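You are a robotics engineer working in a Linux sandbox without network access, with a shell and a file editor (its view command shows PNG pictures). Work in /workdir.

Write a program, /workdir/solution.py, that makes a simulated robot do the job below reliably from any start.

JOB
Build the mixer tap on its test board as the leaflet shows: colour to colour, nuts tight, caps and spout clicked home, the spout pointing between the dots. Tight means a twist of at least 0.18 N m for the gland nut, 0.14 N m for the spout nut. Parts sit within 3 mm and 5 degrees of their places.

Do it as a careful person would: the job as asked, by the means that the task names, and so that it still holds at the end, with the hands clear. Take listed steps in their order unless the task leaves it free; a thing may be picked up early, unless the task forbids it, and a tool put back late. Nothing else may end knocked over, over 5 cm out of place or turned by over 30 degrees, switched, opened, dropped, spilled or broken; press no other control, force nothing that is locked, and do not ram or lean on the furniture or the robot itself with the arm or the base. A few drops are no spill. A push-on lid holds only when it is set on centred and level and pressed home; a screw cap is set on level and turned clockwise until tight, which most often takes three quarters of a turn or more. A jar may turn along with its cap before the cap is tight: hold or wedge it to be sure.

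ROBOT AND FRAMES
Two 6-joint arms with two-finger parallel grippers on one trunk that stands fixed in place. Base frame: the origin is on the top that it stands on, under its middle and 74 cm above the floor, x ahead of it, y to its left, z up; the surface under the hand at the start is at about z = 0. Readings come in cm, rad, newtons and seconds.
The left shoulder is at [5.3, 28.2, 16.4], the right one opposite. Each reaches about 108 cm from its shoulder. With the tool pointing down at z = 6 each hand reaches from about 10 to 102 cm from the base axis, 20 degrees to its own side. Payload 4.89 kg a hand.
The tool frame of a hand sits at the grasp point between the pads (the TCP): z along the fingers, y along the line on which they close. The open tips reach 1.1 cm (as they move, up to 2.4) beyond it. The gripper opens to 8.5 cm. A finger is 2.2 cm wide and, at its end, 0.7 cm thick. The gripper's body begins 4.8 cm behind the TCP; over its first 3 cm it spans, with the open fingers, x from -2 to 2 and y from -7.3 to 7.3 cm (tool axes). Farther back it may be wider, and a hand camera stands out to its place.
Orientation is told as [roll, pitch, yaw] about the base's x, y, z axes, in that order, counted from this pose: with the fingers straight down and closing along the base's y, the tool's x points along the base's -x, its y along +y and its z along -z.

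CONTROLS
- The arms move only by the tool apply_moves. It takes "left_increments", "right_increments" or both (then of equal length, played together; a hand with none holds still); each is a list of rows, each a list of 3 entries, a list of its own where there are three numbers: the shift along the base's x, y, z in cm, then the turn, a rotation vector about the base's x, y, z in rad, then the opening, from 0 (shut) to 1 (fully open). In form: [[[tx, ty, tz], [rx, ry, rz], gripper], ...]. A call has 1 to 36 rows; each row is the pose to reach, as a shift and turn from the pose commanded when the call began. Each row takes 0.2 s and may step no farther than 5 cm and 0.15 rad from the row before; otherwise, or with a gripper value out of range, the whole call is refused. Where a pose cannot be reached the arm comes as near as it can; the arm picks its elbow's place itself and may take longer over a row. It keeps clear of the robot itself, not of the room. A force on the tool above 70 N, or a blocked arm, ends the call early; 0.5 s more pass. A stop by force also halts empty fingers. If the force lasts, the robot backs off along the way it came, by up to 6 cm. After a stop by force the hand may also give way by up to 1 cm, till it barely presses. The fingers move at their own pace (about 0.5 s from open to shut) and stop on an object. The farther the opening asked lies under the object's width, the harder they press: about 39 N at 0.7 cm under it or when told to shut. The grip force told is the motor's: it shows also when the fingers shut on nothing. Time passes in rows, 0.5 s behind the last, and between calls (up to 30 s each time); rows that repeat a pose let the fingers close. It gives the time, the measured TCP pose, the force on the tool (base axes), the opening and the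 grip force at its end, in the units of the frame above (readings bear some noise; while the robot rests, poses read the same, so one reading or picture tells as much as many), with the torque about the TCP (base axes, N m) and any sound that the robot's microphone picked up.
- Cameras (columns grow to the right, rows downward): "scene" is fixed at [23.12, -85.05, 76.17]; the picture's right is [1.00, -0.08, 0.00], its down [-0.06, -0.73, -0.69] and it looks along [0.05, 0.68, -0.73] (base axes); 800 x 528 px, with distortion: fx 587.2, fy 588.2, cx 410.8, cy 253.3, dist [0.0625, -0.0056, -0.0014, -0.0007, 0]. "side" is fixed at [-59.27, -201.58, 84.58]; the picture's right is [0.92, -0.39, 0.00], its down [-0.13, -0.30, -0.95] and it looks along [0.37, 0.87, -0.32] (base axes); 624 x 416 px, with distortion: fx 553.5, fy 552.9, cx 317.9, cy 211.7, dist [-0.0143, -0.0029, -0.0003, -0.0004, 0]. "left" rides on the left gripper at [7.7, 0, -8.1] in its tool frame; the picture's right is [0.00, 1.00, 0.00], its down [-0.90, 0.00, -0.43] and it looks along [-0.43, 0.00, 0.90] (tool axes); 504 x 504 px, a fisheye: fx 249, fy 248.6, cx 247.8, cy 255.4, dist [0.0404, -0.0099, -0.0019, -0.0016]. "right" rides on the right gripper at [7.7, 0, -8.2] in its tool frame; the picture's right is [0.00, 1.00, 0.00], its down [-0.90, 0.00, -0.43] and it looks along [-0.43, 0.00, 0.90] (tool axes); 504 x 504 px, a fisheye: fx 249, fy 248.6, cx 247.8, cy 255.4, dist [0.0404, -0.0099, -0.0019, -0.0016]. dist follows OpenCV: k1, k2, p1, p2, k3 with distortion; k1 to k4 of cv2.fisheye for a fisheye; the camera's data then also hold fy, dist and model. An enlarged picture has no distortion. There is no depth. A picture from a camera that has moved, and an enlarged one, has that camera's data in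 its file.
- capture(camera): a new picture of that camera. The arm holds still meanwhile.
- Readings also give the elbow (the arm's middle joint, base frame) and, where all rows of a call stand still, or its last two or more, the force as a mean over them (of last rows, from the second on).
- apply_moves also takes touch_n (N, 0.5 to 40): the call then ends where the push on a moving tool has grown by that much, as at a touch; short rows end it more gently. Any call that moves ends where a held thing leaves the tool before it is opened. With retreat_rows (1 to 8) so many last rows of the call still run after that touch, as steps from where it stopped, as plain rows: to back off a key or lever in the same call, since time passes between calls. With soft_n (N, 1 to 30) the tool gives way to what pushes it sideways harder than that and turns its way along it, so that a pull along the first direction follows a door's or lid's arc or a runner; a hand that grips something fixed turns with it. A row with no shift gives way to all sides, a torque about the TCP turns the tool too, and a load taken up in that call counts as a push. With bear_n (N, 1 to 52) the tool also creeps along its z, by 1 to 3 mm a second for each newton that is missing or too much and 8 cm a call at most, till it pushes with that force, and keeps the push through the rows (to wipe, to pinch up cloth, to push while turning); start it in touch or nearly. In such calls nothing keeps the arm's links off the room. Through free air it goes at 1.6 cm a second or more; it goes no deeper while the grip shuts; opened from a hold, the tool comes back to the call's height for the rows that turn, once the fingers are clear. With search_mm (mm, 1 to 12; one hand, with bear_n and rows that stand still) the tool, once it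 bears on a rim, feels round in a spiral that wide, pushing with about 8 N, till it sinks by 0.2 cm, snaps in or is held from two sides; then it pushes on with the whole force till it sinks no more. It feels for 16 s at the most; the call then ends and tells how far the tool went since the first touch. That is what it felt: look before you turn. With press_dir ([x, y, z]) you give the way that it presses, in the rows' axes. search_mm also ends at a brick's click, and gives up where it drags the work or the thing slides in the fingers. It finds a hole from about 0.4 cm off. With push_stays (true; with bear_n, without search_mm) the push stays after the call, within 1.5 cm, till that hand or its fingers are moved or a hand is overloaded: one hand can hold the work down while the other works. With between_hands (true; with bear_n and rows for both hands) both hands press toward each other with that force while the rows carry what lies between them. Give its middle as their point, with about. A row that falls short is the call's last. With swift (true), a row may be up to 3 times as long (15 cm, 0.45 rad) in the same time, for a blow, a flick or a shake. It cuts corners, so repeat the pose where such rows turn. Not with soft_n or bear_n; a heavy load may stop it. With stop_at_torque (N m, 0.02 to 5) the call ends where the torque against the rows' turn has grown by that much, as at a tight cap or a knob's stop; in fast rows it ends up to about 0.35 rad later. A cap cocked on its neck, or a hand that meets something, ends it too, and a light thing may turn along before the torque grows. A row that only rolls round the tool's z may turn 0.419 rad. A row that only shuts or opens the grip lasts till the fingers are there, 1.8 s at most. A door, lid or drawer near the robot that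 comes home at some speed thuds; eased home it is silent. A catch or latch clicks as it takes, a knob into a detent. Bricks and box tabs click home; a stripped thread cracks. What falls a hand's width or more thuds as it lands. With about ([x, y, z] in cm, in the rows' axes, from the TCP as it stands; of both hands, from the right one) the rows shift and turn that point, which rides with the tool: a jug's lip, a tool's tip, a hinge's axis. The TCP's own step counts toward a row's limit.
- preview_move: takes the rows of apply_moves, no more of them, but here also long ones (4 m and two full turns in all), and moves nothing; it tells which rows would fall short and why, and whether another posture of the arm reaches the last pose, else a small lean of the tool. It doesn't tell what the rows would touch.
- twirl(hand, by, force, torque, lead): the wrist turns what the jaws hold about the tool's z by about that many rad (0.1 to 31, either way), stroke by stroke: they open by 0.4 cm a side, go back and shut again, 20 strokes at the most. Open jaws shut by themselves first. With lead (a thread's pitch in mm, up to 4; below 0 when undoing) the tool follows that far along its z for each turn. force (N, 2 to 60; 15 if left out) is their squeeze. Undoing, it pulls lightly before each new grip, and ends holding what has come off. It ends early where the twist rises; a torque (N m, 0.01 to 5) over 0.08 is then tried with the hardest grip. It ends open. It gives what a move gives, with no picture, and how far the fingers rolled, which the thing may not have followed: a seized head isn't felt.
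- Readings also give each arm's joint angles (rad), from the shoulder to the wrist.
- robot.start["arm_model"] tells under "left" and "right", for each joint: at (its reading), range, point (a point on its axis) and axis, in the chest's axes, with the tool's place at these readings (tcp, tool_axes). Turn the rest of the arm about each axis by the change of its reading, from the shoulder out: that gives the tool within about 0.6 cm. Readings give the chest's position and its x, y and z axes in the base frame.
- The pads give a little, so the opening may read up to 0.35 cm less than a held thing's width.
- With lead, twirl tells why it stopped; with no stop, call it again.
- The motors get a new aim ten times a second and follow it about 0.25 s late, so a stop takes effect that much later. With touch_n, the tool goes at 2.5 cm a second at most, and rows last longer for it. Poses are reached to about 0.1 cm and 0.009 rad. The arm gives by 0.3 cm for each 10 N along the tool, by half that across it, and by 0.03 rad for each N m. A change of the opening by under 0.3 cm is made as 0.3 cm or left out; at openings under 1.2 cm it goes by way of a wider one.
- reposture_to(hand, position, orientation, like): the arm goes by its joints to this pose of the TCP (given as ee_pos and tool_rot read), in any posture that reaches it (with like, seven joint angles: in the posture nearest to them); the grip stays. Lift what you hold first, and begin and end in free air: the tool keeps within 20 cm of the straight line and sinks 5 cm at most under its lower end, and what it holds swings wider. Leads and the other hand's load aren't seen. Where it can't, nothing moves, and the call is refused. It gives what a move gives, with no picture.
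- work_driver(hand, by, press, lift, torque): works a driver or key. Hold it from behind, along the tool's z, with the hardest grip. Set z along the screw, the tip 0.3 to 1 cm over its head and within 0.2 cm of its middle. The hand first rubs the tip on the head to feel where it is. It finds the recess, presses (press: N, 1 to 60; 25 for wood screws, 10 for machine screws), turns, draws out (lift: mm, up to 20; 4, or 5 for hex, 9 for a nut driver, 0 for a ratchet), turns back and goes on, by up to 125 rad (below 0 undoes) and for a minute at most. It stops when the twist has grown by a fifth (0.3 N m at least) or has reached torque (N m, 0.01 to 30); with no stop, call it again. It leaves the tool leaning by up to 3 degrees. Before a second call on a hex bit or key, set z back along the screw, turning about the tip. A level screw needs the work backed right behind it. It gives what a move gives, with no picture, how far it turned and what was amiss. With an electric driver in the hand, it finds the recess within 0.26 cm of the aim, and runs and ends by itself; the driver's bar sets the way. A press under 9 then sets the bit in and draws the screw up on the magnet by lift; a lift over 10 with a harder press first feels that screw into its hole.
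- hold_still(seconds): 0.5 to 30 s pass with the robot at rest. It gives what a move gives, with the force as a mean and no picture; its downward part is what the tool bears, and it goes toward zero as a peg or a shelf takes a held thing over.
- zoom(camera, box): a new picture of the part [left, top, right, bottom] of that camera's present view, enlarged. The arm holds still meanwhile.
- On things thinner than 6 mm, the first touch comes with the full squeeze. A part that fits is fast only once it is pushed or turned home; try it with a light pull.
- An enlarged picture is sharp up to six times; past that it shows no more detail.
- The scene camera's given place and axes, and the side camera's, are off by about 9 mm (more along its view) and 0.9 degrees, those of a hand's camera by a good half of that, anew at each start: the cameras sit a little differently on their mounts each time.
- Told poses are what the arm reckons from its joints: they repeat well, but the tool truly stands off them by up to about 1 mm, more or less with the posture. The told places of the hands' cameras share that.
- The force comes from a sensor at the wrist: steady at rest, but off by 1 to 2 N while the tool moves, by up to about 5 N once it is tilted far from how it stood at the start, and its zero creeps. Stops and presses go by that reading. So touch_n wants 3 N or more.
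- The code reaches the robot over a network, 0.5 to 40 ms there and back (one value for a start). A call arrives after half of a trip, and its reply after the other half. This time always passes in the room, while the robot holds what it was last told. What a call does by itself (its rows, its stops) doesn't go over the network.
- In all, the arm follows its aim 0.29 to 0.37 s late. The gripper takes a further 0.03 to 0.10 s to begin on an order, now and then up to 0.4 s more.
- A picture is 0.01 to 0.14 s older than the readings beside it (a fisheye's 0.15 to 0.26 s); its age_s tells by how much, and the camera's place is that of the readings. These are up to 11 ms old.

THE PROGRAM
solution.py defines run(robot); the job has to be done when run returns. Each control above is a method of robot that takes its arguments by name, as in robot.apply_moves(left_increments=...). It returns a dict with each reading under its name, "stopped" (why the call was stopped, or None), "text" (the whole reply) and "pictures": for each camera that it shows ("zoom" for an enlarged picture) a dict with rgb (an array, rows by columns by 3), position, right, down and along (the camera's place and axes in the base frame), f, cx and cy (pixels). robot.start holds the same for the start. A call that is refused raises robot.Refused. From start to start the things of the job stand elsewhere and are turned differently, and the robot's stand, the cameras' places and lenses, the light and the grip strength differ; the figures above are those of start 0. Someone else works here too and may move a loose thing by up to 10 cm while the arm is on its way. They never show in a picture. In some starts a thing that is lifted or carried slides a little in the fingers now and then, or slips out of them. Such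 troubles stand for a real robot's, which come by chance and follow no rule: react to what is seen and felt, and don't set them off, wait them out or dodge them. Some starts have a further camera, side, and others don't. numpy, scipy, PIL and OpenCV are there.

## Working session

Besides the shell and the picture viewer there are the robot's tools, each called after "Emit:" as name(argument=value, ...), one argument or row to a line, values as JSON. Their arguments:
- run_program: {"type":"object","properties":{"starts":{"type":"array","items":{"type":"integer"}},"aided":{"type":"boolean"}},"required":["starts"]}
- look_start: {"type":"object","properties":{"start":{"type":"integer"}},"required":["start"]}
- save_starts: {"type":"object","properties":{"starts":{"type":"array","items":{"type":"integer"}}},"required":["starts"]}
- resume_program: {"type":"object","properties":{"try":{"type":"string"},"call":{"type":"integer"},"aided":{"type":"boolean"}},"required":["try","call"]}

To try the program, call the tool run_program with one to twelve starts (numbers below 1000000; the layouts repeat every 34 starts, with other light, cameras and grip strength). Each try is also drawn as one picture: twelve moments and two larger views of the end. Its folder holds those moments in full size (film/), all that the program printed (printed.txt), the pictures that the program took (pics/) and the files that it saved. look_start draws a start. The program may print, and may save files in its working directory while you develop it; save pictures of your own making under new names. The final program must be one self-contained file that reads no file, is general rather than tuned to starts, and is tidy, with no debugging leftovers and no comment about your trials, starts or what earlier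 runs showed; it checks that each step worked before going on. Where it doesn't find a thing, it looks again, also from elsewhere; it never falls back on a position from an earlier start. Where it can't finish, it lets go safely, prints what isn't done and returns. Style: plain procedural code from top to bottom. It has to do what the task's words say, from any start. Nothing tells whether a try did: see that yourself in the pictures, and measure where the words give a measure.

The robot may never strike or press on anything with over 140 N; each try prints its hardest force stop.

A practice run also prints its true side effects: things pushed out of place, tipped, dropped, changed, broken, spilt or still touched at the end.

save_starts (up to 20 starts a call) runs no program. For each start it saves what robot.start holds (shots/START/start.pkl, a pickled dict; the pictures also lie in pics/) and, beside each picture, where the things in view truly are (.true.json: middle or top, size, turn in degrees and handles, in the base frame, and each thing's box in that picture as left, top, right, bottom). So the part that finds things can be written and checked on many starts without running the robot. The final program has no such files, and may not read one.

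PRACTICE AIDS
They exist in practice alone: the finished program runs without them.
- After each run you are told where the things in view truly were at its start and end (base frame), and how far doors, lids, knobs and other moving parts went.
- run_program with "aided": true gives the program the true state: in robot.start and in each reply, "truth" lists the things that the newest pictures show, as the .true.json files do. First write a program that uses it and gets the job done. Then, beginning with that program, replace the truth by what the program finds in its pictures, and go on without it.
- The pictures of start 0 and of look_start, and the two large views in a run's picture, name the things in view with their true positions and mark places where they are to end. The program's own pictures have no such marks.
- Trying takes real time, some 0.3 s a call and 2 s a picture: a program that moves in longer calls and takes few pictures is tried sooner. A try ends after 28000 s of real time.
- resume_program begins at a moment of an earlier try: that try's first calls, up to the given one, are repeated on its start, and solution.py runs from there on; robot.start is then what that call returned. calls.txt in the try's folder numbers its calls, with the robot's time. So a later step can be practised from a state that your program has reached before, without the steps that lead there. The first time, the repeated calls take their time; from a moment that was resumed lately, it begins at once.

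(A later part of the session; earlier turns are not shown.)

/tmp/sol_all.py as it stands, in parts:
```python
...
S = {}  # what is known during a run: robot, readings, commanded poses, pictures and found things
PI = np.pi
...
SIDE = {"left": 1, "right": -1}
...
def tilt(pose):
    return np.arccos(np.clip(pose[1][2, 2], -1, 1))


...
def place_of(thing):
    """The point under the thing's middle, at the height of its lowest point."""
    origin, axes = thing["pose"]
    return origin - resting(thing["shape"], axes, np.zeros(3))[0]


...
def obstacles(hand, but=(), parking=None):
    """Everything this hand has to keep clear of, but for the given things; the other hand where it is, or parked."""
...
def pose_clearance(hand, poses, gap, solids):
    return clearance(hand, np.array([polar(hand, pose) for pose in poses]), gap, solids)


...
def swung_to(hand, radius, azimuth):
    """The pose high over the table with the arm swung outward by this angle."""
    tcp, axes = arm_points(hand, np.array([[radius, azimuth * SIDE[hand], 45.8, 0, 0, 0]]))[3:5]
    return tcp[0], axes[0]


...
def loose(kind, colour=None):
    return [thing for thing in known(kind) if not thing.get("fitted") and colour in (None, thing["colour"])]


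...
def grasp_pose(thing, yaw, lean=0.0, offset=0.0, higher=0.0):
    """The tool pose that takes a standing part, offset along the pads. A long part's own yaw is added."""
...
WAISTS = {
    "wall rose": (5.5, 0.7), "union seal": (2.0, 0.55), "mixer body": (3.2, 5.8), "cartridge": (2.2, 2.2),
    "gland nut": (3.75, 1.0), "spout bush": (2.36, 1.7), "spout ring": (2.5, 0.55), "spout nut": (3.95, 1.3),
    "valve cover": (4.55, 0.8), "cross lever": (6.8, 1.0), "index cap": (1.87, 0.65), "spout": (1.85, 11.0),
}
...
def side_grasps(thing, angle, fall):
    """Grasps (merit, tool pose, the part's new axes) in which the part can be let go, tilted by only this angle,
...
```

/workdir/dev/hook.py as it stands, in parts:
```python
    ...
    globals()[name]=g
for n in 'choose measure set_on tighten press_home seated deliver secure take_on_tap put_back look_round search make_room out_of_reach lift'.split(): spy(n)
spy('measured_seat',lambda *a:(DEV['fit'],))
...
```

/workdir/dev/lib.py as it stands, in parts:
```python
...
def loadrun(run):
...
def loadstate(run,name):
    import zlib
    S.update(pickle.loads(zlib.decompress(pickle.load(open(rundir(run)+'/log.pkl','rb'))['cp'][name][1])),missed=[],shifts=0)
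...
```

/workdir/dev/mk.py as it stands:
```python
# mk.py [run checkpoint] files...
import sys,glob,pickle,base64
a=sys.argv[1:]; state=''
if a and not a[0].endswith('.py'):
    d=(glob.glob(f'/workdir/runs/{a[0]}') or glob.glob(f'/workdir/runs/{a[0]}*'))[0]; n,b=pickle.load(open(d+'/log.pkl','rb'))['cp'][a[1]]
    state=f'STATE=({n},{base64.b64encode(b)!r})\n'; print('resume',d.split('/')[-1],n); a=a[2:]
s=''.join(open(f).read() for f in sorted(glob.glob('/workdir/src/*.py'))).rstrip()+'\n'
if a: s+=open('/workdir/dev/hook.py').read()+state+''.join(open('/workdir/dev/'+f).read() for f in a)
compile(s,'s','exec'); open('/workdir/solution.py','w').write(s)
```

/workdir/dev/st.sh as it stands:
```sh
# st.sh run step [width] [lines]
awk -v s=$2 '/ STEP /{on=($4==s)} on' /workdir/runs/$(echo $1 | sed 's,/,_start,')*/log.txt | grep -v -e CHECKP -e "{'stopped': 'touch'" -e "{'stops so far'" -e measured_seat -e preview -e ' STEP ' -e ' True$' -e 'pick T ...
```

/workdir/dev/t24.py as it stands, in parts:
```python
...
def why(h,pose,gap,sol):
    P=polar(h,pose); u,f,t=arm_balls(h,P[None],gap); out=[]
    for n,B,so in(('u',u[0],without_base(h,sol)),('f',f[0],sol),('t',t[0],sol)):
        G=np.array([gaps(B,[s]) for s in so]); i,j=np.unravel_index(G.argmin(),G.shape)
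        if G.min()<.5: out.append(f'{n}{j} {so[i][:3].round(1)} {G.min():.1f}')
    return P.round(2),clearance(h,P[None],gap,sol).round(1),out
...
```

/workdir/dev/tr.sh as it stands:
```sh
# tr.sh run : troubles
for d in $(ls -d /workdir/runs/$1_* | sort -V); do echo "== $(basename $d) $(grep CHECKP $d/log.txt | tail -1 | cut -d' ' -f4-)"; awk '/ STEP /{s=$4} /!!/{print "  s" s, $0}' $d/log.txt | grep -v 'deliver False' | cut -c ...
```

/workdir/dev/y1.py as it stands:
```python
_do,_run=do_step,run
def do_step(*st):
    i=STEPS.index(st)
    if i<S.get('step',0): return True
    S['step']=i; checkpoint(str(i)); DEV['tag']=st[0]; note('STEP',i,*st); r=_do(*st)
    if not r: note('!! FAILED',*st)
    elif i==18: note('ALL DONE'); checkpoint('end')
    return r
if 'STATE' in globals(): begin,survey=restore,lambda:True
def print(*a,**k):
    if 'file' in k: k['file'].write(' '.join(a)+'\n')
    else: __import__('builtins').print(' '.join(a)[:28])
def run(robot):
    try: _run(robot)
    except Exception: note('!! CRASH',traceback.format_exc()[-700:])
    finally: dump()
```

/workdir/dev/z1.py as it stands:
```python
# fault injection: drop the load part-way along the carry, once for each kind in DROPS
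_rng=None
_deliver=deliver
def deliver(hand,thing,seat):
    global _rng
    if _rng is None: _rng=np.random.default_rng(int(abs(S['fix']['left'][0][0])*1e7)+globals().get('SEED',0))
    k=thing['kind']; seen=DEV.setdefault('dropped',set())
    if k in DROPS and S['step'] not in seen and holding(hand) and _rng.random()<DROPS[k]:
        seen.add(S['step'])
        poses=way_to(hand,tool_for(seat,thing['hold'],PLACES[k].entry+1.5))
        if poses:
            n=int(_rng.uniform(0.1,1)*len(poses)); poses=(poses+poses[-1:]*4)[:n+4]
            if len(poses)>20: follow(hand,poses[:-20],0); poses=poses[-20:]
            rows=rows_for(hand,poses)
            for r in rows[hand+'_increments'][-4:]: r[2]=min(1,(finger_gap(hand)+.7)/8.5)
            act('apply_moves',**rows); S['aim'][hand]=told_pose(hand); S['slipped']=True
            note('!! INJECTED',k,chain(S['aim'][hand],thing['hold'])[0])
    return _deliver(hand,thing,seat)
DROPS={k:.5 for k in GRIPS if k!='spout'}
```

View /workdir/pics/m.jpg

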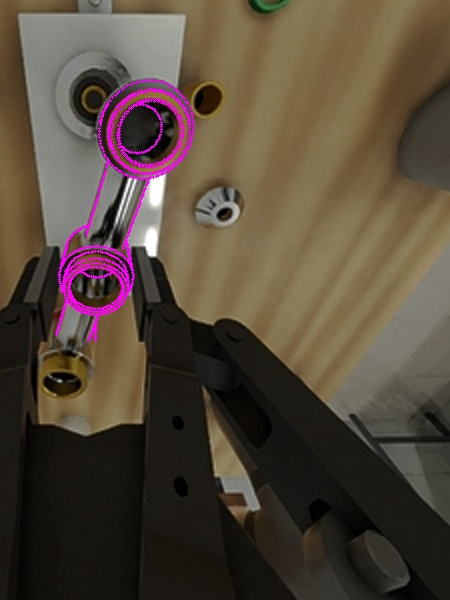

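```bash
cd /workdir && sed -i 's/DROPS={k:.5 for/DROPS={k:(.7 if k=="mixer body" else .3) for/' dev/z1.py && sed -i "s/^for n in 'choose /for n in 'find_spout choose /" dev/hook.py && python dev/mk.py y1.py z1.py
```

```text
(no output)
```

Emit:
run_program(
  starts=[40,64,45,46,47,48,49,50],
)

```text
start 40: the program ran to its end; ended at 1307 s after 694 calls; force stops 0; side effects: none; picture: runs/056_start40/film.png
truly, at the start (base frame, cm): mixer body middle [20.9, 26.5, 3.1], turned 70.0 degrees; wall rose middle [36.3, -21.6, 0.8], turned -161.0 degrees; union seal middle [45.7, -29.2, 0.4], turned 38.0 degrees; red cartridge middle [34.8, -38.4, 3.5], turned 156.0 degrees; valve cover middle [33.2, 47.6, 1.0], turned 160.0 degrees; wall rose middle [24.2, -23.5, 0.8], turned -129.0 degrees; union seal middle [44.1, -10.2, 0.4], turned -35.0 degrees; blue cartridge middle [22.2, -33.9, 3.5], turned -75.0 degrees; valve cover middle [38.9, 5.7, 1.0], turned -77.0 degrees; cross lever middle [46.7, -20.4, 0.9], turned -106.0 degrees; spout bush middle [23.7, -4.5, 1.6], turned 0.0 degrees; spout ring middle [32.2, -32.6, 0.4], turned 23.0 degrees; gland nut middle [38.1, 27.0, 0.7], turned -118.0 degrees; red index cap middle [46.9, 36.5, 0.6], turned 136.0 degrees; gland nut middle [31.4, 38.4, 0.7], turned -121.0 degrees; blue index cap middle [38.6, 16.4, 0.6], turned 111.0 degrees
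truly, at the end (base frame, cm): mixer body middle [31.5, 10.0, 6.7], turned -90.0 degrees; wall rose middle [31.5, 17.5, 2.6], turned -111.0 degrees; union seal middle [31.5, 2.5, 5.4], turned 160.0 degrees; red cartridge middle [38.7, 17.5, 1.7], turned -174.0 degrees; valve cover middle [33.2, 47.6, 1.0], turned 160.0 degrees; cross lever middle [5.1, -20.7, 0.9], turned 101.0 degrees; wall rose middle [31.5, 2.5, 2.6], turned -44.0 degrees; union seal middle [31.5, 17.5, 5.4], turned -4.0 degrees; blue cartridge middle [22.2, -33.9, 3.5], turned -75.0 degrees; valve cover middle [30.0, -18.1, 1.0], turned 136.0 degrees; cross lever middle [46.7, -20.4, 0.9], turned -106.0 degrees; spout bush middle [23.7, -4.5, 1.6], turned 0.0 degrees; spout ring middle [32.2, -32.6, 0.4], turned 23.0 degrees; gland nut middle [10.1, 18.0, 0.7], turned -149.0 degrees; red index cap middle [46.9, 36.5, 0.6], turned 136.0 degrees; gland nut middle [31.4, 38.4, 0.7], turned -121.0 degrees
Not fitted: cartridge, cartr

start 64: the program ran to its end; ended at 1547 s after 765 calls; force stops 0; side effects: none; picture: runs/056_start64/film.png
truly, at the start (base frame, cm): mixer body middle [2.8, 22.4, 3.1], turned -114.0 degrees; wall rose middle [34.0, -23.2, 0.8], turned 130.0 degrees; union seal middle [25.8, -50.4, 0.4], turned 106.0 degrees; red cartridge middle [17.7, -60.9, 3.5], turned -28.0 degrees; valve cover middle [27.2, -11.2, 1.0], turned -9.0 degrees; cross lever middle [25.3, -33.8, 0.9], turned 69.0 degrees; wall rose middle [-9.2, -54.9, 0.8], turned -66.0 degrees; union seal middle [26.8, -70.0, 0.4], turned 137.0 degrees; blue cartridge middle [35.6, -16.0, 3.5], turned -16.0 degrees; valve cover middle [32.1, 10.7, 1.0], turned 177.0 degrees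; cross lever middle [36.0, -62.5, 0.9], turned -116.0 degrees; spout bush middle [10.0, -59.2, 1.6], turned -173.0 degrees; spout ring middle [3.6, -26.2, 0.4], turned -14.0 degrees; gland nut middle [12.1, 1.1, 0.7], turned -119.0 degrees; red index cap middle [20.3, -1.4, 0.6], turned -85.0 degrees; gland nut middle [20.5, 6.6, 0.7], turned -107.0 degrees
truly, at the end (base frame, cm): mixer body middle [2.8, 22.4, 3.1], turned -114.0 degrees; wall rose middle [16.5, -12.6, 2.6], turned 65.0 degrees; union seal middle [13.8, -36.9, 0.4], turned 55.0 degrees; red cartridge middle [17.7, -60.9, 3.5], turned -28.0 degrees; valve cover middle [27.2, -11.2, 1.0], turned -9.0 degrees; cross lever middle [39.9, 30.1, 0.9], turned 180.0 degrees; wall rose middle [16.5, -27.6, 2.6], turned -101.0 degrees; union seal middle [16.6, -12.5, 5.4], turned -152.0 degrees; blue cartridge middle [35.6, -16.0, 3.5], turned -16.0 degrees; valve cover middle [32.1, 10.7, 1.0], turned 177.0 degrees; cross lever middle [36.0, -62.5, 0.9], turned -116.0 degrees; spout bush middle [10.0, -59.2, 1.6], turned -173.0 degrees; spout ring middle [11.8, 14.0, 0.4], turned -129.0 degrees; gland nut middle [12.1, 1.1, 0.7], turned -119.0 degrees; red index cap middle [20.3, -1.4, 0.6], turned -85.0 degrees; gland nut middle [20.5, 6.6, 0.7], turned -107.0 degrees
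Not fitted: union seal, mixe

start 45: the program ran to its end; ended at 2780 s after 1452 calls; force stops 0; side effects: none; picture: runs/056_start45/film.png
truly, at the start (base frame, cm): mixer body middle [21.0, 42.2, 3.1], turned 117.0 degrees; wall rose middle [51.4, -2.0, 0.8], turned -85.0 degrees; union seal middle [29.1, -21.4, 0.4], turned 97.0 degrees; red cartridge middle [26.9, -40.8, 3.5], turned 30.0 degrees; valve cover middle [51.0, 26.0, 1.0], turned 60.0 degrees; cross lever middle [41.5, 0.7, 0.9], turned -79.0 degrees; wall rose middle [13.9, -24.7, 0.8], turned -140.0 degrees; union seal middle [34.4, -24.6, 0.4], turned 76.0 degrees; blue cartridge middle [40.2, -33.3, 3.5], turned -112.0 degrees; valve cover middle [47.5, 5.9, 1.0], turned -91.0 degrees; cross lever middle [39.1, -16.2, 0.9], turned 88.0 degrees; spout bush middle [50.7, -17.1, 1.6], turned -65.0 degrees; spout ring middle [45.5, -27.4, 0.4], turned 60.0 degrees; gland nut middle [40.1, 14.7, 0.7], turned -67.0 degrees; red index cap middle [37.7, 30.6, 0.6], turned -65.0 degrees; gland nut middle [23.2, 23.7, 0.7], turned -65.0 degrees
truly, at the end (base frame, cm): mixer body middle [31.5, 4.9, 6.7], turned -90.0 degrees; wall rose middle [31.5, -2.5, 2.6], turned -62.0 degrees; union seal middle [31.6, -2.5, 5.4], turned 124.0 degrees; red cartridge middle [31.5, 12.5, 10.5], turned 83.0 degrees; valve cover middle [31.6, 12.5, 10.5], turned 150.0 degrees; cross lever middle [31.4, -2.6, 12.4], turned -90.0 degrees; wall rose middle [31.5, 12.5, 2.6], turned -96.0 degrees; union seal middle [31.6, 12.5, 5.4], turned 134.0 degrees; blue cartridge middle [31.4, -2.6, 10.5], turned -97.0 degrees; valve cover middle [31.5, -2.6, 10.5], turned 21.0 degrees;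 cross lever middle [31.6, 12.5, 12.4], turned 90.0 degrees; spout bush middle [31.5, 5.0, 9.0], turned -36.0 degrees; spout ring middle [31.6, 4.9, 10.2], turned 57.0 degrees; gland nut middle [31.5, -2.6, 9.9], turned 152.0 degrees; red index cap middle [31.5, 12.5, 14.0], turned -43.0 degrees; gland nut middle [31.5, 12.4, 9.9], turned -67.0 degrees
The tap is built.

start 46: the program ran to its end; ended at 2688 s after 1377 calls; force stops 0; side effects: none; picture: runs/056_start46/film.png
truly, at the start (base frame, cm): mixer body middle [18.4, 25.7, 3.1], turned -87.0 degrees; wall rose middle [36.4, -16.0, 0.8], turned 9.0 degrees; union seal middle [28.8, -13.4, 0.4], turned 58.0 degrees; red cartridge middle [41.8, -23.6, 3.5], turned 69.0 degrees; valve cover middle [26.6, 53.4, 1.0], turned 55.0 degrees; cross lever middle [28.4, -5.4, 0.9], turned 151.0 degrees; wall rose middle [10.0, -24.6, 0.8], turned 177.0 degrees; union seal middle [45.0, -2.6, 0.4], turned 82.0 degrees; blue cartridge middle [24.6, -33.4, 3.5], turned 154.0 degrees; valve cover middle [39.4, 24.9, 1.0], turned -78.0 degrees; cross lever middle [48.0, 21.1, 0.9], turned 110.0 degrees; spout bush middle [46.6, -9.6, 1.6], turned 23.0 degrees; spout ring middle [16.0, 5.0, 0.4], turned -23.0 degrees; gland nut middle [29.1, 37.1, 0.7], turned -88.0 degrees; red index cap middle [43.3, 37.4, 0.6], turned -90.0 degrees; gland nut middle [37.1, 33.4, 0.7], turned -76.0 degrees
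truly, at the end (base frame, cm): mixer body middle [31.5, 15.0, 6.7], turned -91.0 degrees; wall rose middle [31.5, 7.5, 2.6], turned 27.0 degrees; union seal middle [31.6, 22.5, 5.4], turned 103.0 degrees; red cartridge middle [31.6, 22.4, 10.5], turned 113.0 degrees; valve cover middle [31.4, 7.5, 10.5], turned -19.0 degrees; cross lever middle [31.5, 7.5, 12.4], turned 90.0 degrees; wall rose middle [31.5, 22.5, 2.6], turned -123.0 degrees; union seal middle [31.6, 7.5, 5.4], turned 98.0 degrees; blue cartridge middle [31.4, 7.4, 10.5], turned -93.0 degrees; valve cover middle [31.6, 22.5, 10.5], turned -7.0 degrees; cross lever middle [31.6, 22.4, 12.4], turned -90.0 degrees; spout bush middle [31.5, 15.0, 9.0], turned 53.0 degrees; spout ring middle [31.5, 15.0, 10.2], turned -50.0 degrees; gland nut middle [31.4, 7.5, 9.9], turned -93.0 degrees; red index cap middle [31.6, 22.4, 14.0], turned 120.0 degrees; gland nut middle [31.6, 22.5, 9.9], turned -117.0 degrees
The tap is built.

start 47: the program ran to its end; ended at 2530 s after 1244 calls; force stops 0; side effects: none; picture: runs/056_start47/film.png
truly, at the start (base frame, cm): mixer body middle [14.4, 26.4, 3.1], turned -158.0 degrees; wall rose middle [22.7, 7.9, 0.8], turned -158.0 degrees; union seal middle [47.9, 0.1, 0.4], turned 140.0 degrees; red cartridge middle [38.0, 0.9, 3.5], turned 131.0 degrees; valve cover middle [48.0, 38.2, 1.0], turned -4.0 degrees; cross lever middle [44.1, 27.6, 0.9], turned -15.0 degrees; wall rose middle [34.8, -15.2, 0.8], turned -97.0 degrees; union seal middle [45.8, -12.9, 0.4], turned -139.0 degrees; blue cartridge middle [30.6, -8.5, 3.5], turned -62.0 degrees; valve cover middle [36.2, 52.6, 1.0], turned -100.0 degrees; cross lever middle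 [55.0, -23.9, 0.9], turned -18.0 degrees; spout bush middle [13.6, -33.7, 1.6], turned -86.0 degrees; spout ring middle [42.2, -35.3, 0.4], turned 101.0 degrees; gland nut middle [23.7, 39.4, 0.7], turned -60.0 degrees; red index cap middle [33.3, 38.1, 0.6], turned -95.0 degrees; gland nut middle [23.0, 47.3, 0.7], turned -20.0 degrees
truly, at the end (base frame, cm): mixer body middle [31.5, 15.1, 6.7], turned -90.0 degrees; wall rose middle [31.5, 7.5, 2.6], turned 172.0 degrees; union seal middle [31.6, 7.5, 5.4], turned -122.0 degrees; red cartridge middle [31.5, 22.6, 10.5], turned 176.0 degrees; valve cover middle [31.5, 22.6, 10.5], turned -96.0 degrees; cross lever middle [31.5, 22.5, 12.4], turned -92.0 degrees; wall rose middle [31.5, 22.4, 2.6], turned -90.0 degrees; union seal middle [31.6, 22.5, 5.4], turned -82.0 degrees; blue cartridge middle [31.5, 7.6, 10.5], turned -48.0 degrees; valve cover middle [31.5, 7.6, 10.5], turned 174.0 degrees; cross lever middle [31.5, 7.6, 12.4], turned -87.0 degrees; spout bush middle [31.5, 15.0, 9.0], turned 18.0 degrees; spout ring middle [31.5, 15.0, 10.2], turned 136.0 degrees; gland nut middle [31.5, 7.6, 9.9], turned -105.0 degrees; red index cap middle [31.5, 22.6, 14.0], turned -50.0 degrees; gland nut middle [31.5, 22.6, 9.9], turned -107.0 degrees
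The tap is built.

start 48: the program ran to its end; ended at 2653 s after 1405 calls; force stops 0; side effects: none; picture: runs/056_start48/film.png
truly, at the start (base frame, cm): mixer body middle [21.7, 30.4, 3.1], turned -116.0 degrees; wall rose middle [47.4, 0.4, 0.8], turned -177.0 degrees; union seal middle [34.9, -26.5, 0.4], turned 83.0 degrees; red cartridge middle [19.6, 10.1, 3.5], turned 158.0 degrees; valve cover middle [44.0, 34.7, 1.0], turned 173.0 degrees; cross lever middle [13.1, -13.3, 0.9], turned -48.0 degrees; wall rose middle [12.5, 0.6, 0.8], turned 167.0 degrees; union seal middle [50.5, -16.9, 0.4], turned 174.0 degrees; blue cartridge middle [18.9, -15.3, 3.5], turned -4.0 degrees; valve cover middle [39.3, 7.2, 1.0], turned -118.0 degrees; cross lever middle [44.8, -37.0, 0.9], turned -18.0 degrees; spout bush middle [15.6, -26.2, 1.6], turned 55.0 degrees; spout ring middle [21.0, -35.1, 0.4], turned 157.0 degrees; gland nut middle [34.8, 26.0, 0.7], turned -95.0 degrees; red index cap middle [40.4, 29.3, 0.6], turned -117.0 degrees; gland nut middle [34.1, 34.5, 0.7], turned -83.0 degrees
truly, at the end (base frame, cm): mixer body middle [31.5, 5.0, 6.7], turned -90.0 degrees; wall rose middle [31.5, 12.5, 2.6], turned 168.0 degrees; union seal middle [31.5, -2.5, 5.4], turned -19.0 degrees; red cartridge middle [31.5, 12.4, 10.5], turned 158.0 degrees; valve cover middle [31.5, 12.4, 10.5], turned 114.0 degrees; cross lever middle [31.5, 12.4, 12.4], turned 90.0 degrees; wall rose middle [31.5, -2.5, 2.6], turned -88.0 degrees; union seal middle [31.6, 12.5, 5.4], turned 144.0 degrees; blue cartridge middle [31.6, -2.5, 10.5], turned -4.0 degrees; valve cover middle [31.6, -2.5, 10.5], turned 18.0 degrees; cross lever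 middle [31.6, -2.5, 12.4], turned 90.0 degrees; spout bush middle [31.6, 4.9, 9.0], turned 85.0 degrees; spout ring middle [31.6, 5.0, 10.2], turned -116.0 degrees; gland nut middle [31.5, 12.5, 9.9], turned 24.0 degrees; red index cap middle [31.5, 12.4, 14.0], turned -117.0 degrees; gland nut middle [31.5, -2.5, 9.9], turned 128.0 degrees
The tap is built.

start 49: the program ran to its end; ended at 2748 s after 1414 calls; force stops 0; side effects: none; picture: runs/056_start49/film.png
truly, at the start (base frame, cm): mixer body middle [13.6, 27.3, 3.1], turned -138.0 degrees; wall rose middle [21.9, -5.1, 0.8], turned -22.0 degrees; union seal middle [16.9, -21.9, 0.4], turned -104.0 degrees; red cartridge middle [22.9, -38.1, 3.5], turned 73.0 degrees; valve cover middle [22.3, 7.0, 1.0], turned 61.0 degrees; cross lever middle [59.4, -36.2, 0.9], turned 78.0 degrees; wall rose middle [39.3, -27.8, 0.8], turned -95.0 degrees; union seal middle [4.8, -20.5, 0.4], turned 118.0 degrees; blue cartridge middle [43.1, -6.4, 3.5], turned -113.0 degrees; valve cover middle [34.8, 34.2, 1.0], turned 93.0 degrees; cross lever middle [42.1, 0.9, 0.9], turned 62.0 degrees; spout bush middle [18.4, -41.5, 1.6], turned -108.0 degrees; spout ring middle [23.5, -32.1, 0.4], turned 59.0 degrees; gland nut middle [35.0, 17.7, 0.7], turned -20.0 degrees; red index cap middle [44.3, 21.9, 0.6], turned -121.0 degrees; gland nut middle [34.2, 25.1, 0.7], turned -100.0 degrees
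truly, at the end (base frame, cm): mixer body middle [31.5, 0.0, 6.7], turned -90.0 degrees; wall rose middle [31.5, -7.5, 2.6], turned -164.0 degrees; union seal middle [31.5, 7.4, 5.4], turned -75.0 degrees; red cartridge middle [31.5, 7.5, 10.5], turned 105.0 degrees; valve cover middle [31.6, -7.5, 10.5], turned 91.0 degrees; cross lever middle [31.6, -7.4, 12.4], turned 90.0 degrees; wall rose middle [31.5, 7.5, 2.6], turned -81.0 degrees; union seal middle [31.6, -7.5, 5.4], turned 149.0 degrees; blue cartridge middle [31.6, -7.5, 10.5], turned -113.0 degrees; valve cover middle [31.5, 7.5, 10.5], turned 92.0 degrees; cross lever middle [31.4, 7.5, 12.4], turned 90.0 degrees; spout bush middle [31.5, 0.0, 9.0], turned 104.0 degrees; spout ring middle [31.6, 0.0, 10.2], turned 87.0 degrees; gland nut middle [31.4, 7.5, 9.9], turned 43.0 degrees; red index cap middle [31.5, 7.5, 14.0], turned -121.0 degrees; gland nut middle [31.6, -7.5, 9.9], turned 133.0 degrees
The tap is built.

start 50: the program ran to its end; ended at 1441 s after 730 calls; force stops 0; side effects: none; picture: runs/056_start50/film.png
truly, at the start (base frame, cm): mixer body middle [35.3, 50.8, 3.1], turned 173.0 degrees; wall rose middle [18.4, -41.7, 0.8], turned -67.0 degrees; union seal middle [22.6, -31.2, 0.4], turned -71.0 degrees; red cartridge middle [19.2, -4.8, 3.5], turned 63.0 degrees; valve cover middle [48.6, 26.1, 1.0], turned -120.0 degrees; cross lever middle [35.4, -45.0, 0.9], turned -161.0 degrees; wall rose middle [38.9, -28.1, 0.8], turned 150.0 degrees; union seal middle [43.8, -41.1, 0.4], turned -150.0 degrees; blue cartridge middle [19.0, -15.9, 3.5], turned 170.0 degrees; valve cover middle [46.9, -3.9, 1.0], turned -171.0 degrees; cross lever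 middle [23.2, -21.7, 0.9], turned -161.0 degrees; spout bush middle [50.0, -39.4, 1.6], turned -120.0 degrees; spout ring middle [44.6, -20.2, 0.4], turned 136.0 degrees; gland nut middle [19.7, 11.2, 0.7], turned -153.0 degrees; red index cap middle [34.2, 25.1, 0.6], turned -98.0 degrees; gland nut middle [46.4, 9.1, 0.7], turned -129.0 degrees
truly, at the end (base frame, cm): mixer body middle [36.1, 5.3, 3.7], turned -106.0 degrees; wall rose middle [31.5, 2.4, 2.6], turned 73.0 degrees; union seal middle [31.5, 2.5, 5.4], turned -42.0 degrees; red cartridge middle [19.2, -4.8, 3.5], turned 63.0 degrees; valve cover middle [48.6, 26.1, 1.0], turned -120.0 degrees; cross lever middle [35.4, -45.0, 0.9], turned -161.0 degrees; wall rose middle [31.5, -12.5, 2.6], turned -175.0 degrees; union seal middle [31.6, -12.5, 5.4], turned -102.0 degrees; blue cartridge middle [19.0, -15.9, 3.5], turned 170.0 degrees; valve cover middle [39.6, 0.8, 1.0], turned -169.0 degrees; cross lever middle [23.2, -21.7, 0.9], turned -161.0 degrees; spout bush middle [50.0, -39.4, 1.6], turned -120.0 degrees; spout ring middle [44.6, -20.2, 0.4], turned 136.0 degrees; gland nut middle [19.7, 11.2, 0.7], turned -153.0 degrees; red index cap middle [34.2, 25.1, 0.6], turned -98.0 degrees; gland nut middle [48.0, 6.0, 0.7], turned -51.0 degrees
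Not fitted: mixer body, cart
```

```bash
cd /workdir && cat > dev/inj.sh <<'EOF'
# inj.sh batch : one line per injected drop
for d in $(ls -d /workdir/runs/$1_* | sort -V); do echo "== $(basename $d)"; awk '/ STEP /{if(o)print o; o=""; s=$4} /INJECTED/{o="  s" s " " $6 " z" $NF} o&&/ look_round /{t="up"; if($4=="None")t="None"; for(i=4;i<=NF;i++) if($i~/^tilt/)t=$i; o=o " >" substr($4,1,5) ":" t} o&&/carry_over/{o=o " C"} o&&/!! (pick|set_on|seated|still|press|tight|FAILED|search|lift)/{o=o " !" $4} o&&/ search True/{o=o " search"} END{if(o)print o}' $d/log.txt | cut -c1-${2:-200}; done
EOF
sh dev/inj.sh 056; grep -c -e leant -e blocked runs/05[56]*/log.txt | grep -v ':0'; grep -h find_spout runs/056*/log.txt | cut -c1-60 | tr '\n' ' '
```

```text
== 056_start40
  s0 rose z7.85] >wrose:up
  s1 rose z7.87] >wrose:up
  s5 [36.57 z8.35] >r.cca:tilt79 C >gnut(:up C >vcove:up !FAILED
== 056_start45
  s1 rose z7.85] >wrose:tilt16 C >cleve:up C >snut(:up C >wrose:up
  s10 ring z3.43] >sring:up
  s12 cover z15.44] >vcove:tilt179
  s13 cover z8.44] >vcove:up
  s16 cap z15.52] >r.ica:tilt179 C >r.ica:tilt179 C >r.ica:tilt89 C >r.ica:up
== 056_start46
  s6 [31.50 z11.33] >b.cca:tilt89 C >b.cca:up
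  s8 nut z7.62] >gnut(:up
  s10 ring z12.13] >sring:up
  s12 cover z15.50] >vcove:up
  s14 lever z13.05] >cleve:up
  s15 lever z15.48] >cleve:tilt90 C >cleve:tilt96 C >cleve:up
  s16 cap z15.54] >r.ica:tilt179 C >r.ica:tilt86 C >r.ica:up
== 056_start47
  s2 seal z7.18] >useal:up
  s4 body z7.93] >mbody:tilt90 C >mbody:up
  s7 nut z15.52] >gnut(:tilt172
== 056_start48
  s2 seal z7.19] >useal:up
  s7 nut z15.51] >gnut(:up
  s8 nut z15.45] >gnut(:tilt166 C >gnut(:tilt173 C >gnut(:tilt180 C >gnut(:tilt89 C >gnut(:up
  s14 lever z8.95] >cleve:tilt90
  s15 lever z15.53] >cleve:up
== 056_start49
  s1 rose z7.83] >wrose:tilt28 C >wrose:up
  s4 body z7.19] >mbody:up
  s7 nut z15.51] >gnut(:tilt90
  s9 bush z17.93] >sbush:tilt88 C >sbush:tilt89 C >sbush:up
  s15 lever z17.52] >cleve:up
== 056_start50
  s0 rose z7.88] >wrose:tilt180
  s4 body z18.91] >mbody:tilt92 C >snut(:up C >gnut(:up C >gnut(:up C >gnut(:up C >gnut(:up C >gnut(:up C >gnut(:up C >gnut(:up C >gnut(:up C >gnut(:up C >gnut(:up !FAILED
== 056_start64
  s0 rose z7.84] >wrose:up
  s1 rose z7.82] >wrose:up
  s2 seal z3.64] >useal:up
  s3 seal z7.88] >useal:up C >cleve:up C >cleve:up C >sring:up C >sring:up !FAILED
[12 p3] find_spout None [25 p12] find_spout None [38 p18] find_spout sspou(36.6,54.0 y-0 0.55) [16 p5] find_spout sspou(36.1,49.7 y0 0.61) [16 p5] find_spout sspou(35.7,59.2 y-0 0.58) [16 p5] find_spout sspou(34.4,61.0 y-1 0.47) [17 p6] find_spout sspou(36.0,48.3 y2 0.55) [17 p6] find_spout sspou(35.9,44.6 y-0 0.56) [16 p5] find_spout sspou(36.5,39.2 y-0 0.53) [16 p5] find_spout sspou(20.3,24.2 y-9 0.55) 
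```

```bash
cd /workdir/dev; sh st.sh 056/40 5 150 4000 | grep -v -e 'no travel' -e look_round | tail -9;  sh st.sh 056/50 4 150 4000 | grep -v -e 'no travel' | grep -e INJ -e 'examine m'; cat > t26.py <<'EOF'
from t24 import *
for run,kind in (('056_start40','cartridge'),('056_start50','mixer body'),('056_start64','union seal')):
    D=loadrun(run); loadstate(run,'0'); S['things']=D['things']
    for h in SIDE: S['aim'][h]=swung_to(h,40,2.4)
    t=max(loose(kind),key=lambda t:tilt(t['pose'])); print(run,t['pose'][0],t['pose'][1][:,2],place_of(t))
    G=side_grasps(t,PI/2,0) if kind!='union seal' else [(0,grasp_pose(t,y,l),0) for y in np.arange(8)*PI/4 for l in (-.5,.5)]
    print(len(G)); G.sort(key=lambda g:-max(pose_clearance(h,[g[1]],WAISTS[kind][0]+1.2,obstacles(h,[t]))[0] for h in SIDE))
    for m,g,a in G[:3]:
      for h in SIDE: print(' ',h,round(m,2),g[0],g[1][:,2],why(h,g,WAISTS[kind][0]+1.2,obstacles(h,[t]))[1:])
EOF
python t26.py;  grep -h -e 'examine r.c' ../runs/056_start40/log.txt | cut -c1-20
```

```text
[636 p169] choose None
[649 p170] carry_over None right gland nut ([38.06 26.97 2.53] d<101.3 0.0 0.0>) ([10.00 18.00 2.53] d<71.2 0.0 0.0>)
[662 p174] examine gnut(10.0,18.0 0.79) [10.07 18.02 0.00] 0.00 (21.54 0.79)
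[662 p174] choose None
[677 p175] carry_over None right valve cover ([38.79 5.60 2.38] d<180.0 0.0 0.0>) ([30.00 -18.00 2.38] d<30.0 0.0 0.0>)
[690 p179] examine vcove(30.0,-18.1 0.79) [30.05 -18.10 0.00] 0.00 (23.26 0.79)
[690 p179] choose None
[690 p179] !! make_room False
[690 p179] !! FAILED cartridge 1 red
[419 p105] !! INJECTED mixer body [33.33 -3.22 18.91]
[434 p109] examine mbody(39.1,4.5 y-106 tilt92 0.51) [34.22 -2.44 2.80] 1.80 (14.24 0.51)
056_start40 [38.604 14.076  1.061] [0.015 0.981 0.191] [38.657 17.511  0.   ]
31
  left 0.3 [38.65  17.028  3.586] [-0.01  -0.662 -0.749] (array([-0.3]), ['t15 [31.  10.   0.9] -0.3'])
  right 0.3 [38.65  17.028  3.586] [-0.01  -0.662 -0.749] (array([-0.3]), ['t15 [31.  10.   0.9] -0.3'])
  left 0.35 [38.658 17.559  3.198] [-0.013 -0.834 -0.552] (array([-0.3]), ['t3 [31.  10.   0.9] -0.3'])
  right 0.35 [38.658 17.559  3.198] [-0.013 -0.834 -0.552] (array([-0.3]), ['t3 [31.  10.   0.9] -0.3'])
  left 0.1 [38.609 14.384  3.175] [ 0.015  0.946 -0.325] (array([-0.4]), ['t27 [31.  10.   0.9] -0.4'])
  right 0.1 [38.609 14.384  3.175] [ 0.015  0.946 -0.325] (array([-4.5]), ['f9 [ 46.2 -22.3   1. ] -1.0', 't27 [31.  10.   0.9] -0.4'])
056_start50 [39.074  4.51   5.495] [-0.965  0.262 -0.034] [36.093  5.319  1.8  ]
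34
  left 0.8 [34.566  5.978  6.402] [-0.78   0.076 -0.621] (array([-9.]), ['t1 [31.5  2.5  5.4] -0.0'])
  right 0.8 [34.566  5.978  6.402] [-0.78   0.076 -0.621] (array([-0.]), ['t1 [31.5  2.5  5.4] -0.0'])
  left 0.95 [34.695  5.837  5.947] [-0.9    0.159 -0.405] (array([-0.1]), ['t13 [31.5  2.5  3.4] -0.1'])
  right 0.95 [34.695  5.837  5.947] [-0.9    0.159 -0.405] (array([-0.1]), ['t13 [31.5  2.5  3.4] -0.1'])
  left 1.1 [34.345  5.988  6.18 ] [-0.699  0.032 -0.714] (array([-9.]), ['t1 [31.5  2.5  5.4] -0.1'])
  right 1.1 [34.345  5.988  6.18 ] [-0.699  0.032 -0.714] (array([-0.1]), ['t1 [31.5  2.5  5.4] -0.1'])
056_start64 [ 13.721 -36.935   0.   ] [0. 0. 1.] [ 13.721 -36.935   0.   ]
16
  left 0 [ 14.535 -36.121   2.755] [-0.339 -0.339 -0.878] (array([-1.7]), ['t13 [  6.  -42.    1.9] -1.7'])
  right 0 [ 14.535 -36.121   2.755] [-0.339 -0.339 -0.878] (array([-3.1]), ['f9 [  6. -42.  10.] -3.1', 't13 [  6.  -42.    1.9] -1.7'])
  left 0 [ 14.535 -36.121   2.755] [-0.339 -0.339 -0.878] (array([-2.3]), ['t12 [  6. -42.  10.] -2.3'])
  right 0 [ 14.535 -36.121   2.755] [-0.339 -0.339 -0.878] (array([-3.8]), ['f9 [  6. -42.  10.] -3.1', 't12 [  6. -42.  10.] -2.3'])
  left 0 [ 14.872 -36.935   2.755] [-0.479  0.    -0.878] (array([-2.4]), ['t0 [  6.  -42.    1.9] -2.4'])
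  right 0 [ 14.872 -36.935   2.755] [-0.479  0.    -0.878] (array([-9.]), ['f9 [  6. -42.  10.] -2.9', 't0 [  6.  -42.    1.9] -2.4'])
[633 p168] examine r
```

```bash
cd /workdir; wc -l src/*.py; ls dev | head -80; ls runs | tail -12
```

```text
   76 src/a_head.py
  104 src/b_shapes.py
  169 src/c_vision.py
  239 src/d_plan.py
  197 src/e_move.py
  115 src/f_find.py
  172 src/f_survey.py
  206 src/g_pick.py
  279 src/g_recover.py
  322 src/h_build.py
   14 src/i_run.py
 1893 total
base0.py
cal0.py
cal5.pkl
e1.py
e2.py
e3.py
e4.py
ed.py
f1.txt
f2.txt
feas.py
feas2.py
hook.py
inj.sh
layouts.py
lg.sh
lib.py
m2.py
m3.py
meas.py
mk.py
mont.py
mos.py
sdata.py
show.py
slides.py
st.sh
sv.py
t1.py
t10.py
t11.py
t12.py
t13.py
t14.py
t15.py
t16.py
t17.py
t18.py
t19.py
t2.py
t20.py
t21.py
t22.py
t23.py
t24.py
t25.py
t26.py
t27.py
t28.py
t3.py
t4.py
t5.py
t6.py
t7.py
t8.py
t9.py
tr.sh
vis0.py
x1.py
x2.py
x3.py
x4.py
y0.py
y1.py
y2.py
y5.py
z1.py
055_start43
055_start44
055_start53
055_start64
056_start40
056_start45
056_start46
056_start47
056_start48
056_start49
056_start50
056_start64
```

```bash
cd /workdir; cat src/a_head.py src/b_shapes.py
```

```text
"""Builds the mixer tap on its test board, following the leaflet.

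Lengths are in cm, angles in rad. A pose is a pair (position, 3x3 axes). A part's own frame has its
origin in the middle of its foot and z up its axis.
"""
import re
from collections import namedtuple
from itertools import islice, product

import cv2
import numpy as np
from scipy.optimize import least_squares
from scipy.spatial.distance import cdist
from scipy.spatial.transform import Rotation

S = {}  # what is known during a run: robot, readings, commanded poses, pictures and found things

PI = np.pi
EYE = np.eye(3)
X, Y, Z = EYE
DOWN = np.diag([-1.0, 1.0, -1.0])
HALF_TURN = np.zeros(3), np.diag([-1.0, -1.0, 1.0])
SIDE = {"left": 1, "right": -1}
OTHER = {"left": "right", "right": "left"}


# ---------------------------------------------------------------- geometry

def turn(vector):
    return Rotation.from_rotvec(vector).as_matrix()


def rotvec(axes):
    return Rotation.from_matrix(axes).as_rotvec()


def wrap(angle):
    return (angle + PI) % (2 * PI) - PI


def length(vector):
    return np.linalg.norm(vector, axis=-1)


def unit(vector):
    return vector / (length(vector)[..., None] + 1e-12)


def heading(vector):
    return np.arctan2(vector[1], vector[0])


def circle(radius, height):
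    return turn(np.arange(24)[:, None] * PI / 12 * Z) @ [radius, 0, height]


def chain(outer, inner):
    return outer[0] + outer[1] @ inner[0], outer[1] @ inner[1]


def inverse(pose):
    return -pose[1].T @ pose[0], pose[1].T


def shifted(pose, shift):
    return pose[0] + shift, pose[1]


def blend(start, goal, share):
    return start[0] + share * (goal[0] - start[0]), turn(share * rotvec(goal[1] @ start[1].T)) @ start[1]


def tilt(pose):
    return np.arccos(np.clip(pose[1][2, 2], -1, 1))


# ---------------------------------------------------------------- shapes of the parts

def turned(profile, at=(0, 0, 0), axes=EYE, creases=True):
    """A solid of revolution from its (radius, height) profile, listed anticlockwise."""
    profile = np.array(profile, float)
    cells = np.round(profile * 50).astype(np.int32) + [0, 2]
    inside = np.zeros(cells.max(0)[::-1] + 3, np.uint8)
    inside = cv2.erode(cv2.fillPoly(inside, [cells], 1), np.ones((3, 3)))
    return {"profile": profile, "pose": (np.array(at, float), axes), "inside": inside > 0, "creases": creases}


def rod(start, end, radius, creases=True):
    along = np.subtract(end, start)
    axes = Rotation.align_vectors([unit(along)], [Z])[0].as_matrix()
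    return turned([(0, 0), (radius, 0), (radius, length(along)), (0, length(along))], start, axes, creases)


def frame(corners):
    """The straight edges that join these corners."""
    return [rod(a, b, 0.04, False) for a, b in zip(corners, corners[1:] + corners[:1])]


SPAN = 7.5  # from the middle of the tap to either union
BOARD_TOP = 1.8
STAND_FLOOR = 0.3  # where the foot of the spout rests in its stand
STAND_PLAY = 0.026  # by how much the spout's weight tips it there
DOTS = [(-4.5, 0, BOARD_TOP), (-4.5, -2 * SPAN, BOARD_TOP)]  # the board's origin lies under its left union
UNION = [(0, 0), (1.25, 0), (1.25, 3.1), (1.15, 3.23), (0.7, 3.23), (0.7, 4.4), (0.6, 4.6), (0.48, 4.6), (0, 4.6)]
END_COLUMN = [(1.3, 0), (1.9, 0), (1.9, 5.3), (1.54, 5.3), (1.54, 5.9), (1.46, 6.18), (1.22, 6.18), (1.16, 6.05),
              (1.16, 3.0), (0, 3.0), (0, 2.8), (1.3, 2.2)]
MID_COLUMN = [(0, 2.9), (1.9, 2.9), (1.9, 5.3), (1.6, 5.3), (1.6, 5.9), (1.52, 6.18), (1.33, 6.18), (1.27, 6.05),
              (1.27, 3.6), (0, 3.6)]
NECK = [(5.5 - 5.5 * np.cos(angle), 0, 13.5 + 5.5 * np.sin(angle)) for angle in np.linspace(0, PI, 13)]
SHAPES = {
    "board": [turned(UNION, (0, y, BOARD_TOP)) for y in (0, -2 * SPAN)]
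             + [turned([(0, 0), (0.9, 0)], dot) for dot in DOTS],
    "board's trim": [rod((x, y, 0), (x, y, BOARD_TOP), 0.7) for x in (-6, 5) for y in (5, -20)]
                    + [rod((-0.5, y, 0), (-0.5, y, 0.6), 1.7) for y in (6.1, -21.1)],
    "leaflet": frame([(0, 21, 0.3), (0, -21, 0.3), (14, -21, 26.6), (14, 21, 26.6)]),
    "union": [turned(UNION)],
    "end column": [turned(END_COLUMN)],
    "middle column": [turned(MID_COLUMN)],
    "stem": [turned([(0, 6.3), (0.4, 6.3), (0.4, 6.88), (0.32, 7.0), (0, 7.0)])],
    "wall rose": [turned([(1.55, 0), (2.8, 0), (2.8, 0.9), (1.8, 1.5), (1.3, 1.5), (1.3, 0.2)])],
    "union seal": [turned([(0.82, 0), (1.2, 0.03), (1.2, 0.75), (0.82, 0.8), (0.75, 0.68), (0.75, 0.12)])],
    "mixer body": [turned(END_COLUMN, (SPAN, 0, 0)), turned(MID_COLUMN), turned(END_COLUMN, (-SPAN, 0, 0)),
                   rod((1.5, 0, 4.15), (6, 0, 4.15), 1.05, False), rod((-6, 0, 4.15), (-1.5, 0, 4.15), 1.05, False)],
    "cartridge": [turned([(0, 0), (1.1, 0.1), (1.1, 2.95), (0.7, 3.0), (0.7, 4.35), (0.4, 4.4), (0.4, 6.88),
                          (0.32, 7.0), (0, 7.0)])],
    "gland nut": [turned([(1.55, 0), (1.87, 0), (1.87, 1.4), (0.85, 1.4), (0.78, 1.27), (0.78, 0.85),
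                          (1.55, 0.85)])],
    "spout bush": [turned([(0.95, 0), (1.18, 0.1), (1.18, 3.15), (1.01, 3.2), (0.95, 3.05)])],
    "spout ring": [turned([(1.31, 0), (1.57, 0.05), (1.57, 0.73), (1.31, 0.8), (1.25, 0.68), (1.25, 0.12)])],
    "spout nut": [turned([(1.65, 0), (1.97, 0), (1.97, 2.0), (1.03, 2.0), (0.97, 1.86), (0.97, 1.5),
                          (1.65, 1.5)])],
    "valve cover": [turned([(2.0, 0), (2.3, 0), (2.3, 1.0), (1.3, 2.0), (0.77, 2.0), (0.77, 1.0), (2.0, 1.0)])],
    "cross lever": [turned([(0.47, 0.1), (1.1, 0.05), (1.1, 1.74), (0.55, 1.8), (0.47, 1.65)]),
                    rod((0.9, 0, 1.0), (3.4, 0, 1.0), 0.38), rod((-3.4, 0, 1.0), (-0.9, 0, 1.0), 0.38)],
    "index cap": [turned([(0.45, 0), (0.95, 0), (0.95, 0.88), (0.75, 1.1), (0, 1.1), (0, 0.6), (0.45, 0.6)])],
    "spout": [turned([(0, 0), (0.87, 0), (0.87, 2.95), (1.31, 2.95), (1.31, 3.62), (1.1, 3.7), (0, 3.7)]),
              rod((0, 0, 3.7), NECK[0], 0.9, False), rod((11, 0, 12.5), NECK[-1], 0.9, False),
              rod((11, 0, 10.9), (11, 0, 12.5), 1.05)] + [rod(a, b, 0.9, False) for a, b in zip(NECK, NECK[1:])],
    "stand": [turned([(0, 0), (2.6, 0), (2.6, 3.3), (0, 3.3)])],
}
LONG = {"mixer body": 9.4, "cross lever": 3.4, "spout": 12.0}  # how far the parts that aren't round reach out
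SOFT = ("union seal", "spout ring")
EITHER_WAY_UP = SOFT + ("spout bush",)


def height_of(shape, up=Z):
    """How far the shape reaches along this direction of its own frame."""
    heights = []
    for piece in shape:
        origin, axes = piece["pose"]
        along = axes[:, 2] @ up
        heights.append(origin @ up + (piece["profile"] @ [abs(1 - along ** 2) ** 0.5, along]).max())
    return max(heights)


def middle_of(shape):
    return np.array([height_of(shape, axis) - height_of(shape, -axis) for axis in EYE]) / 2


def radius_of(kind):
    return LONG.get(kind, SHAPES[kind][0]["profile"][:, 0].max())


def resting(shape, axes, place):
    """The pose in which the shape, turned to these axes, rests with its middle over a point of a level surface."""
    return place - axes @ middle_of(shape) * [1, 1, 0] + height_of(shape, -axes[2]) * Z, axes


def place_of(thing):
    """The point under the thing's middle, at the height of its lowest point."""
    origin, axes = thing["pose"]
    return origin - resting(thing["shape"], axes, np.zeros(3))[0]


def focus_of(thing):
    """The middle and the half width of a close picture of the thing."""
    height = height_of(thing["shape"])
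    return thing["pose"][0] + 0.65 * height * thing["pose"][1][:, 2], max(radius_of(thing["kind"]), 0.35 * height) + 1.5
```

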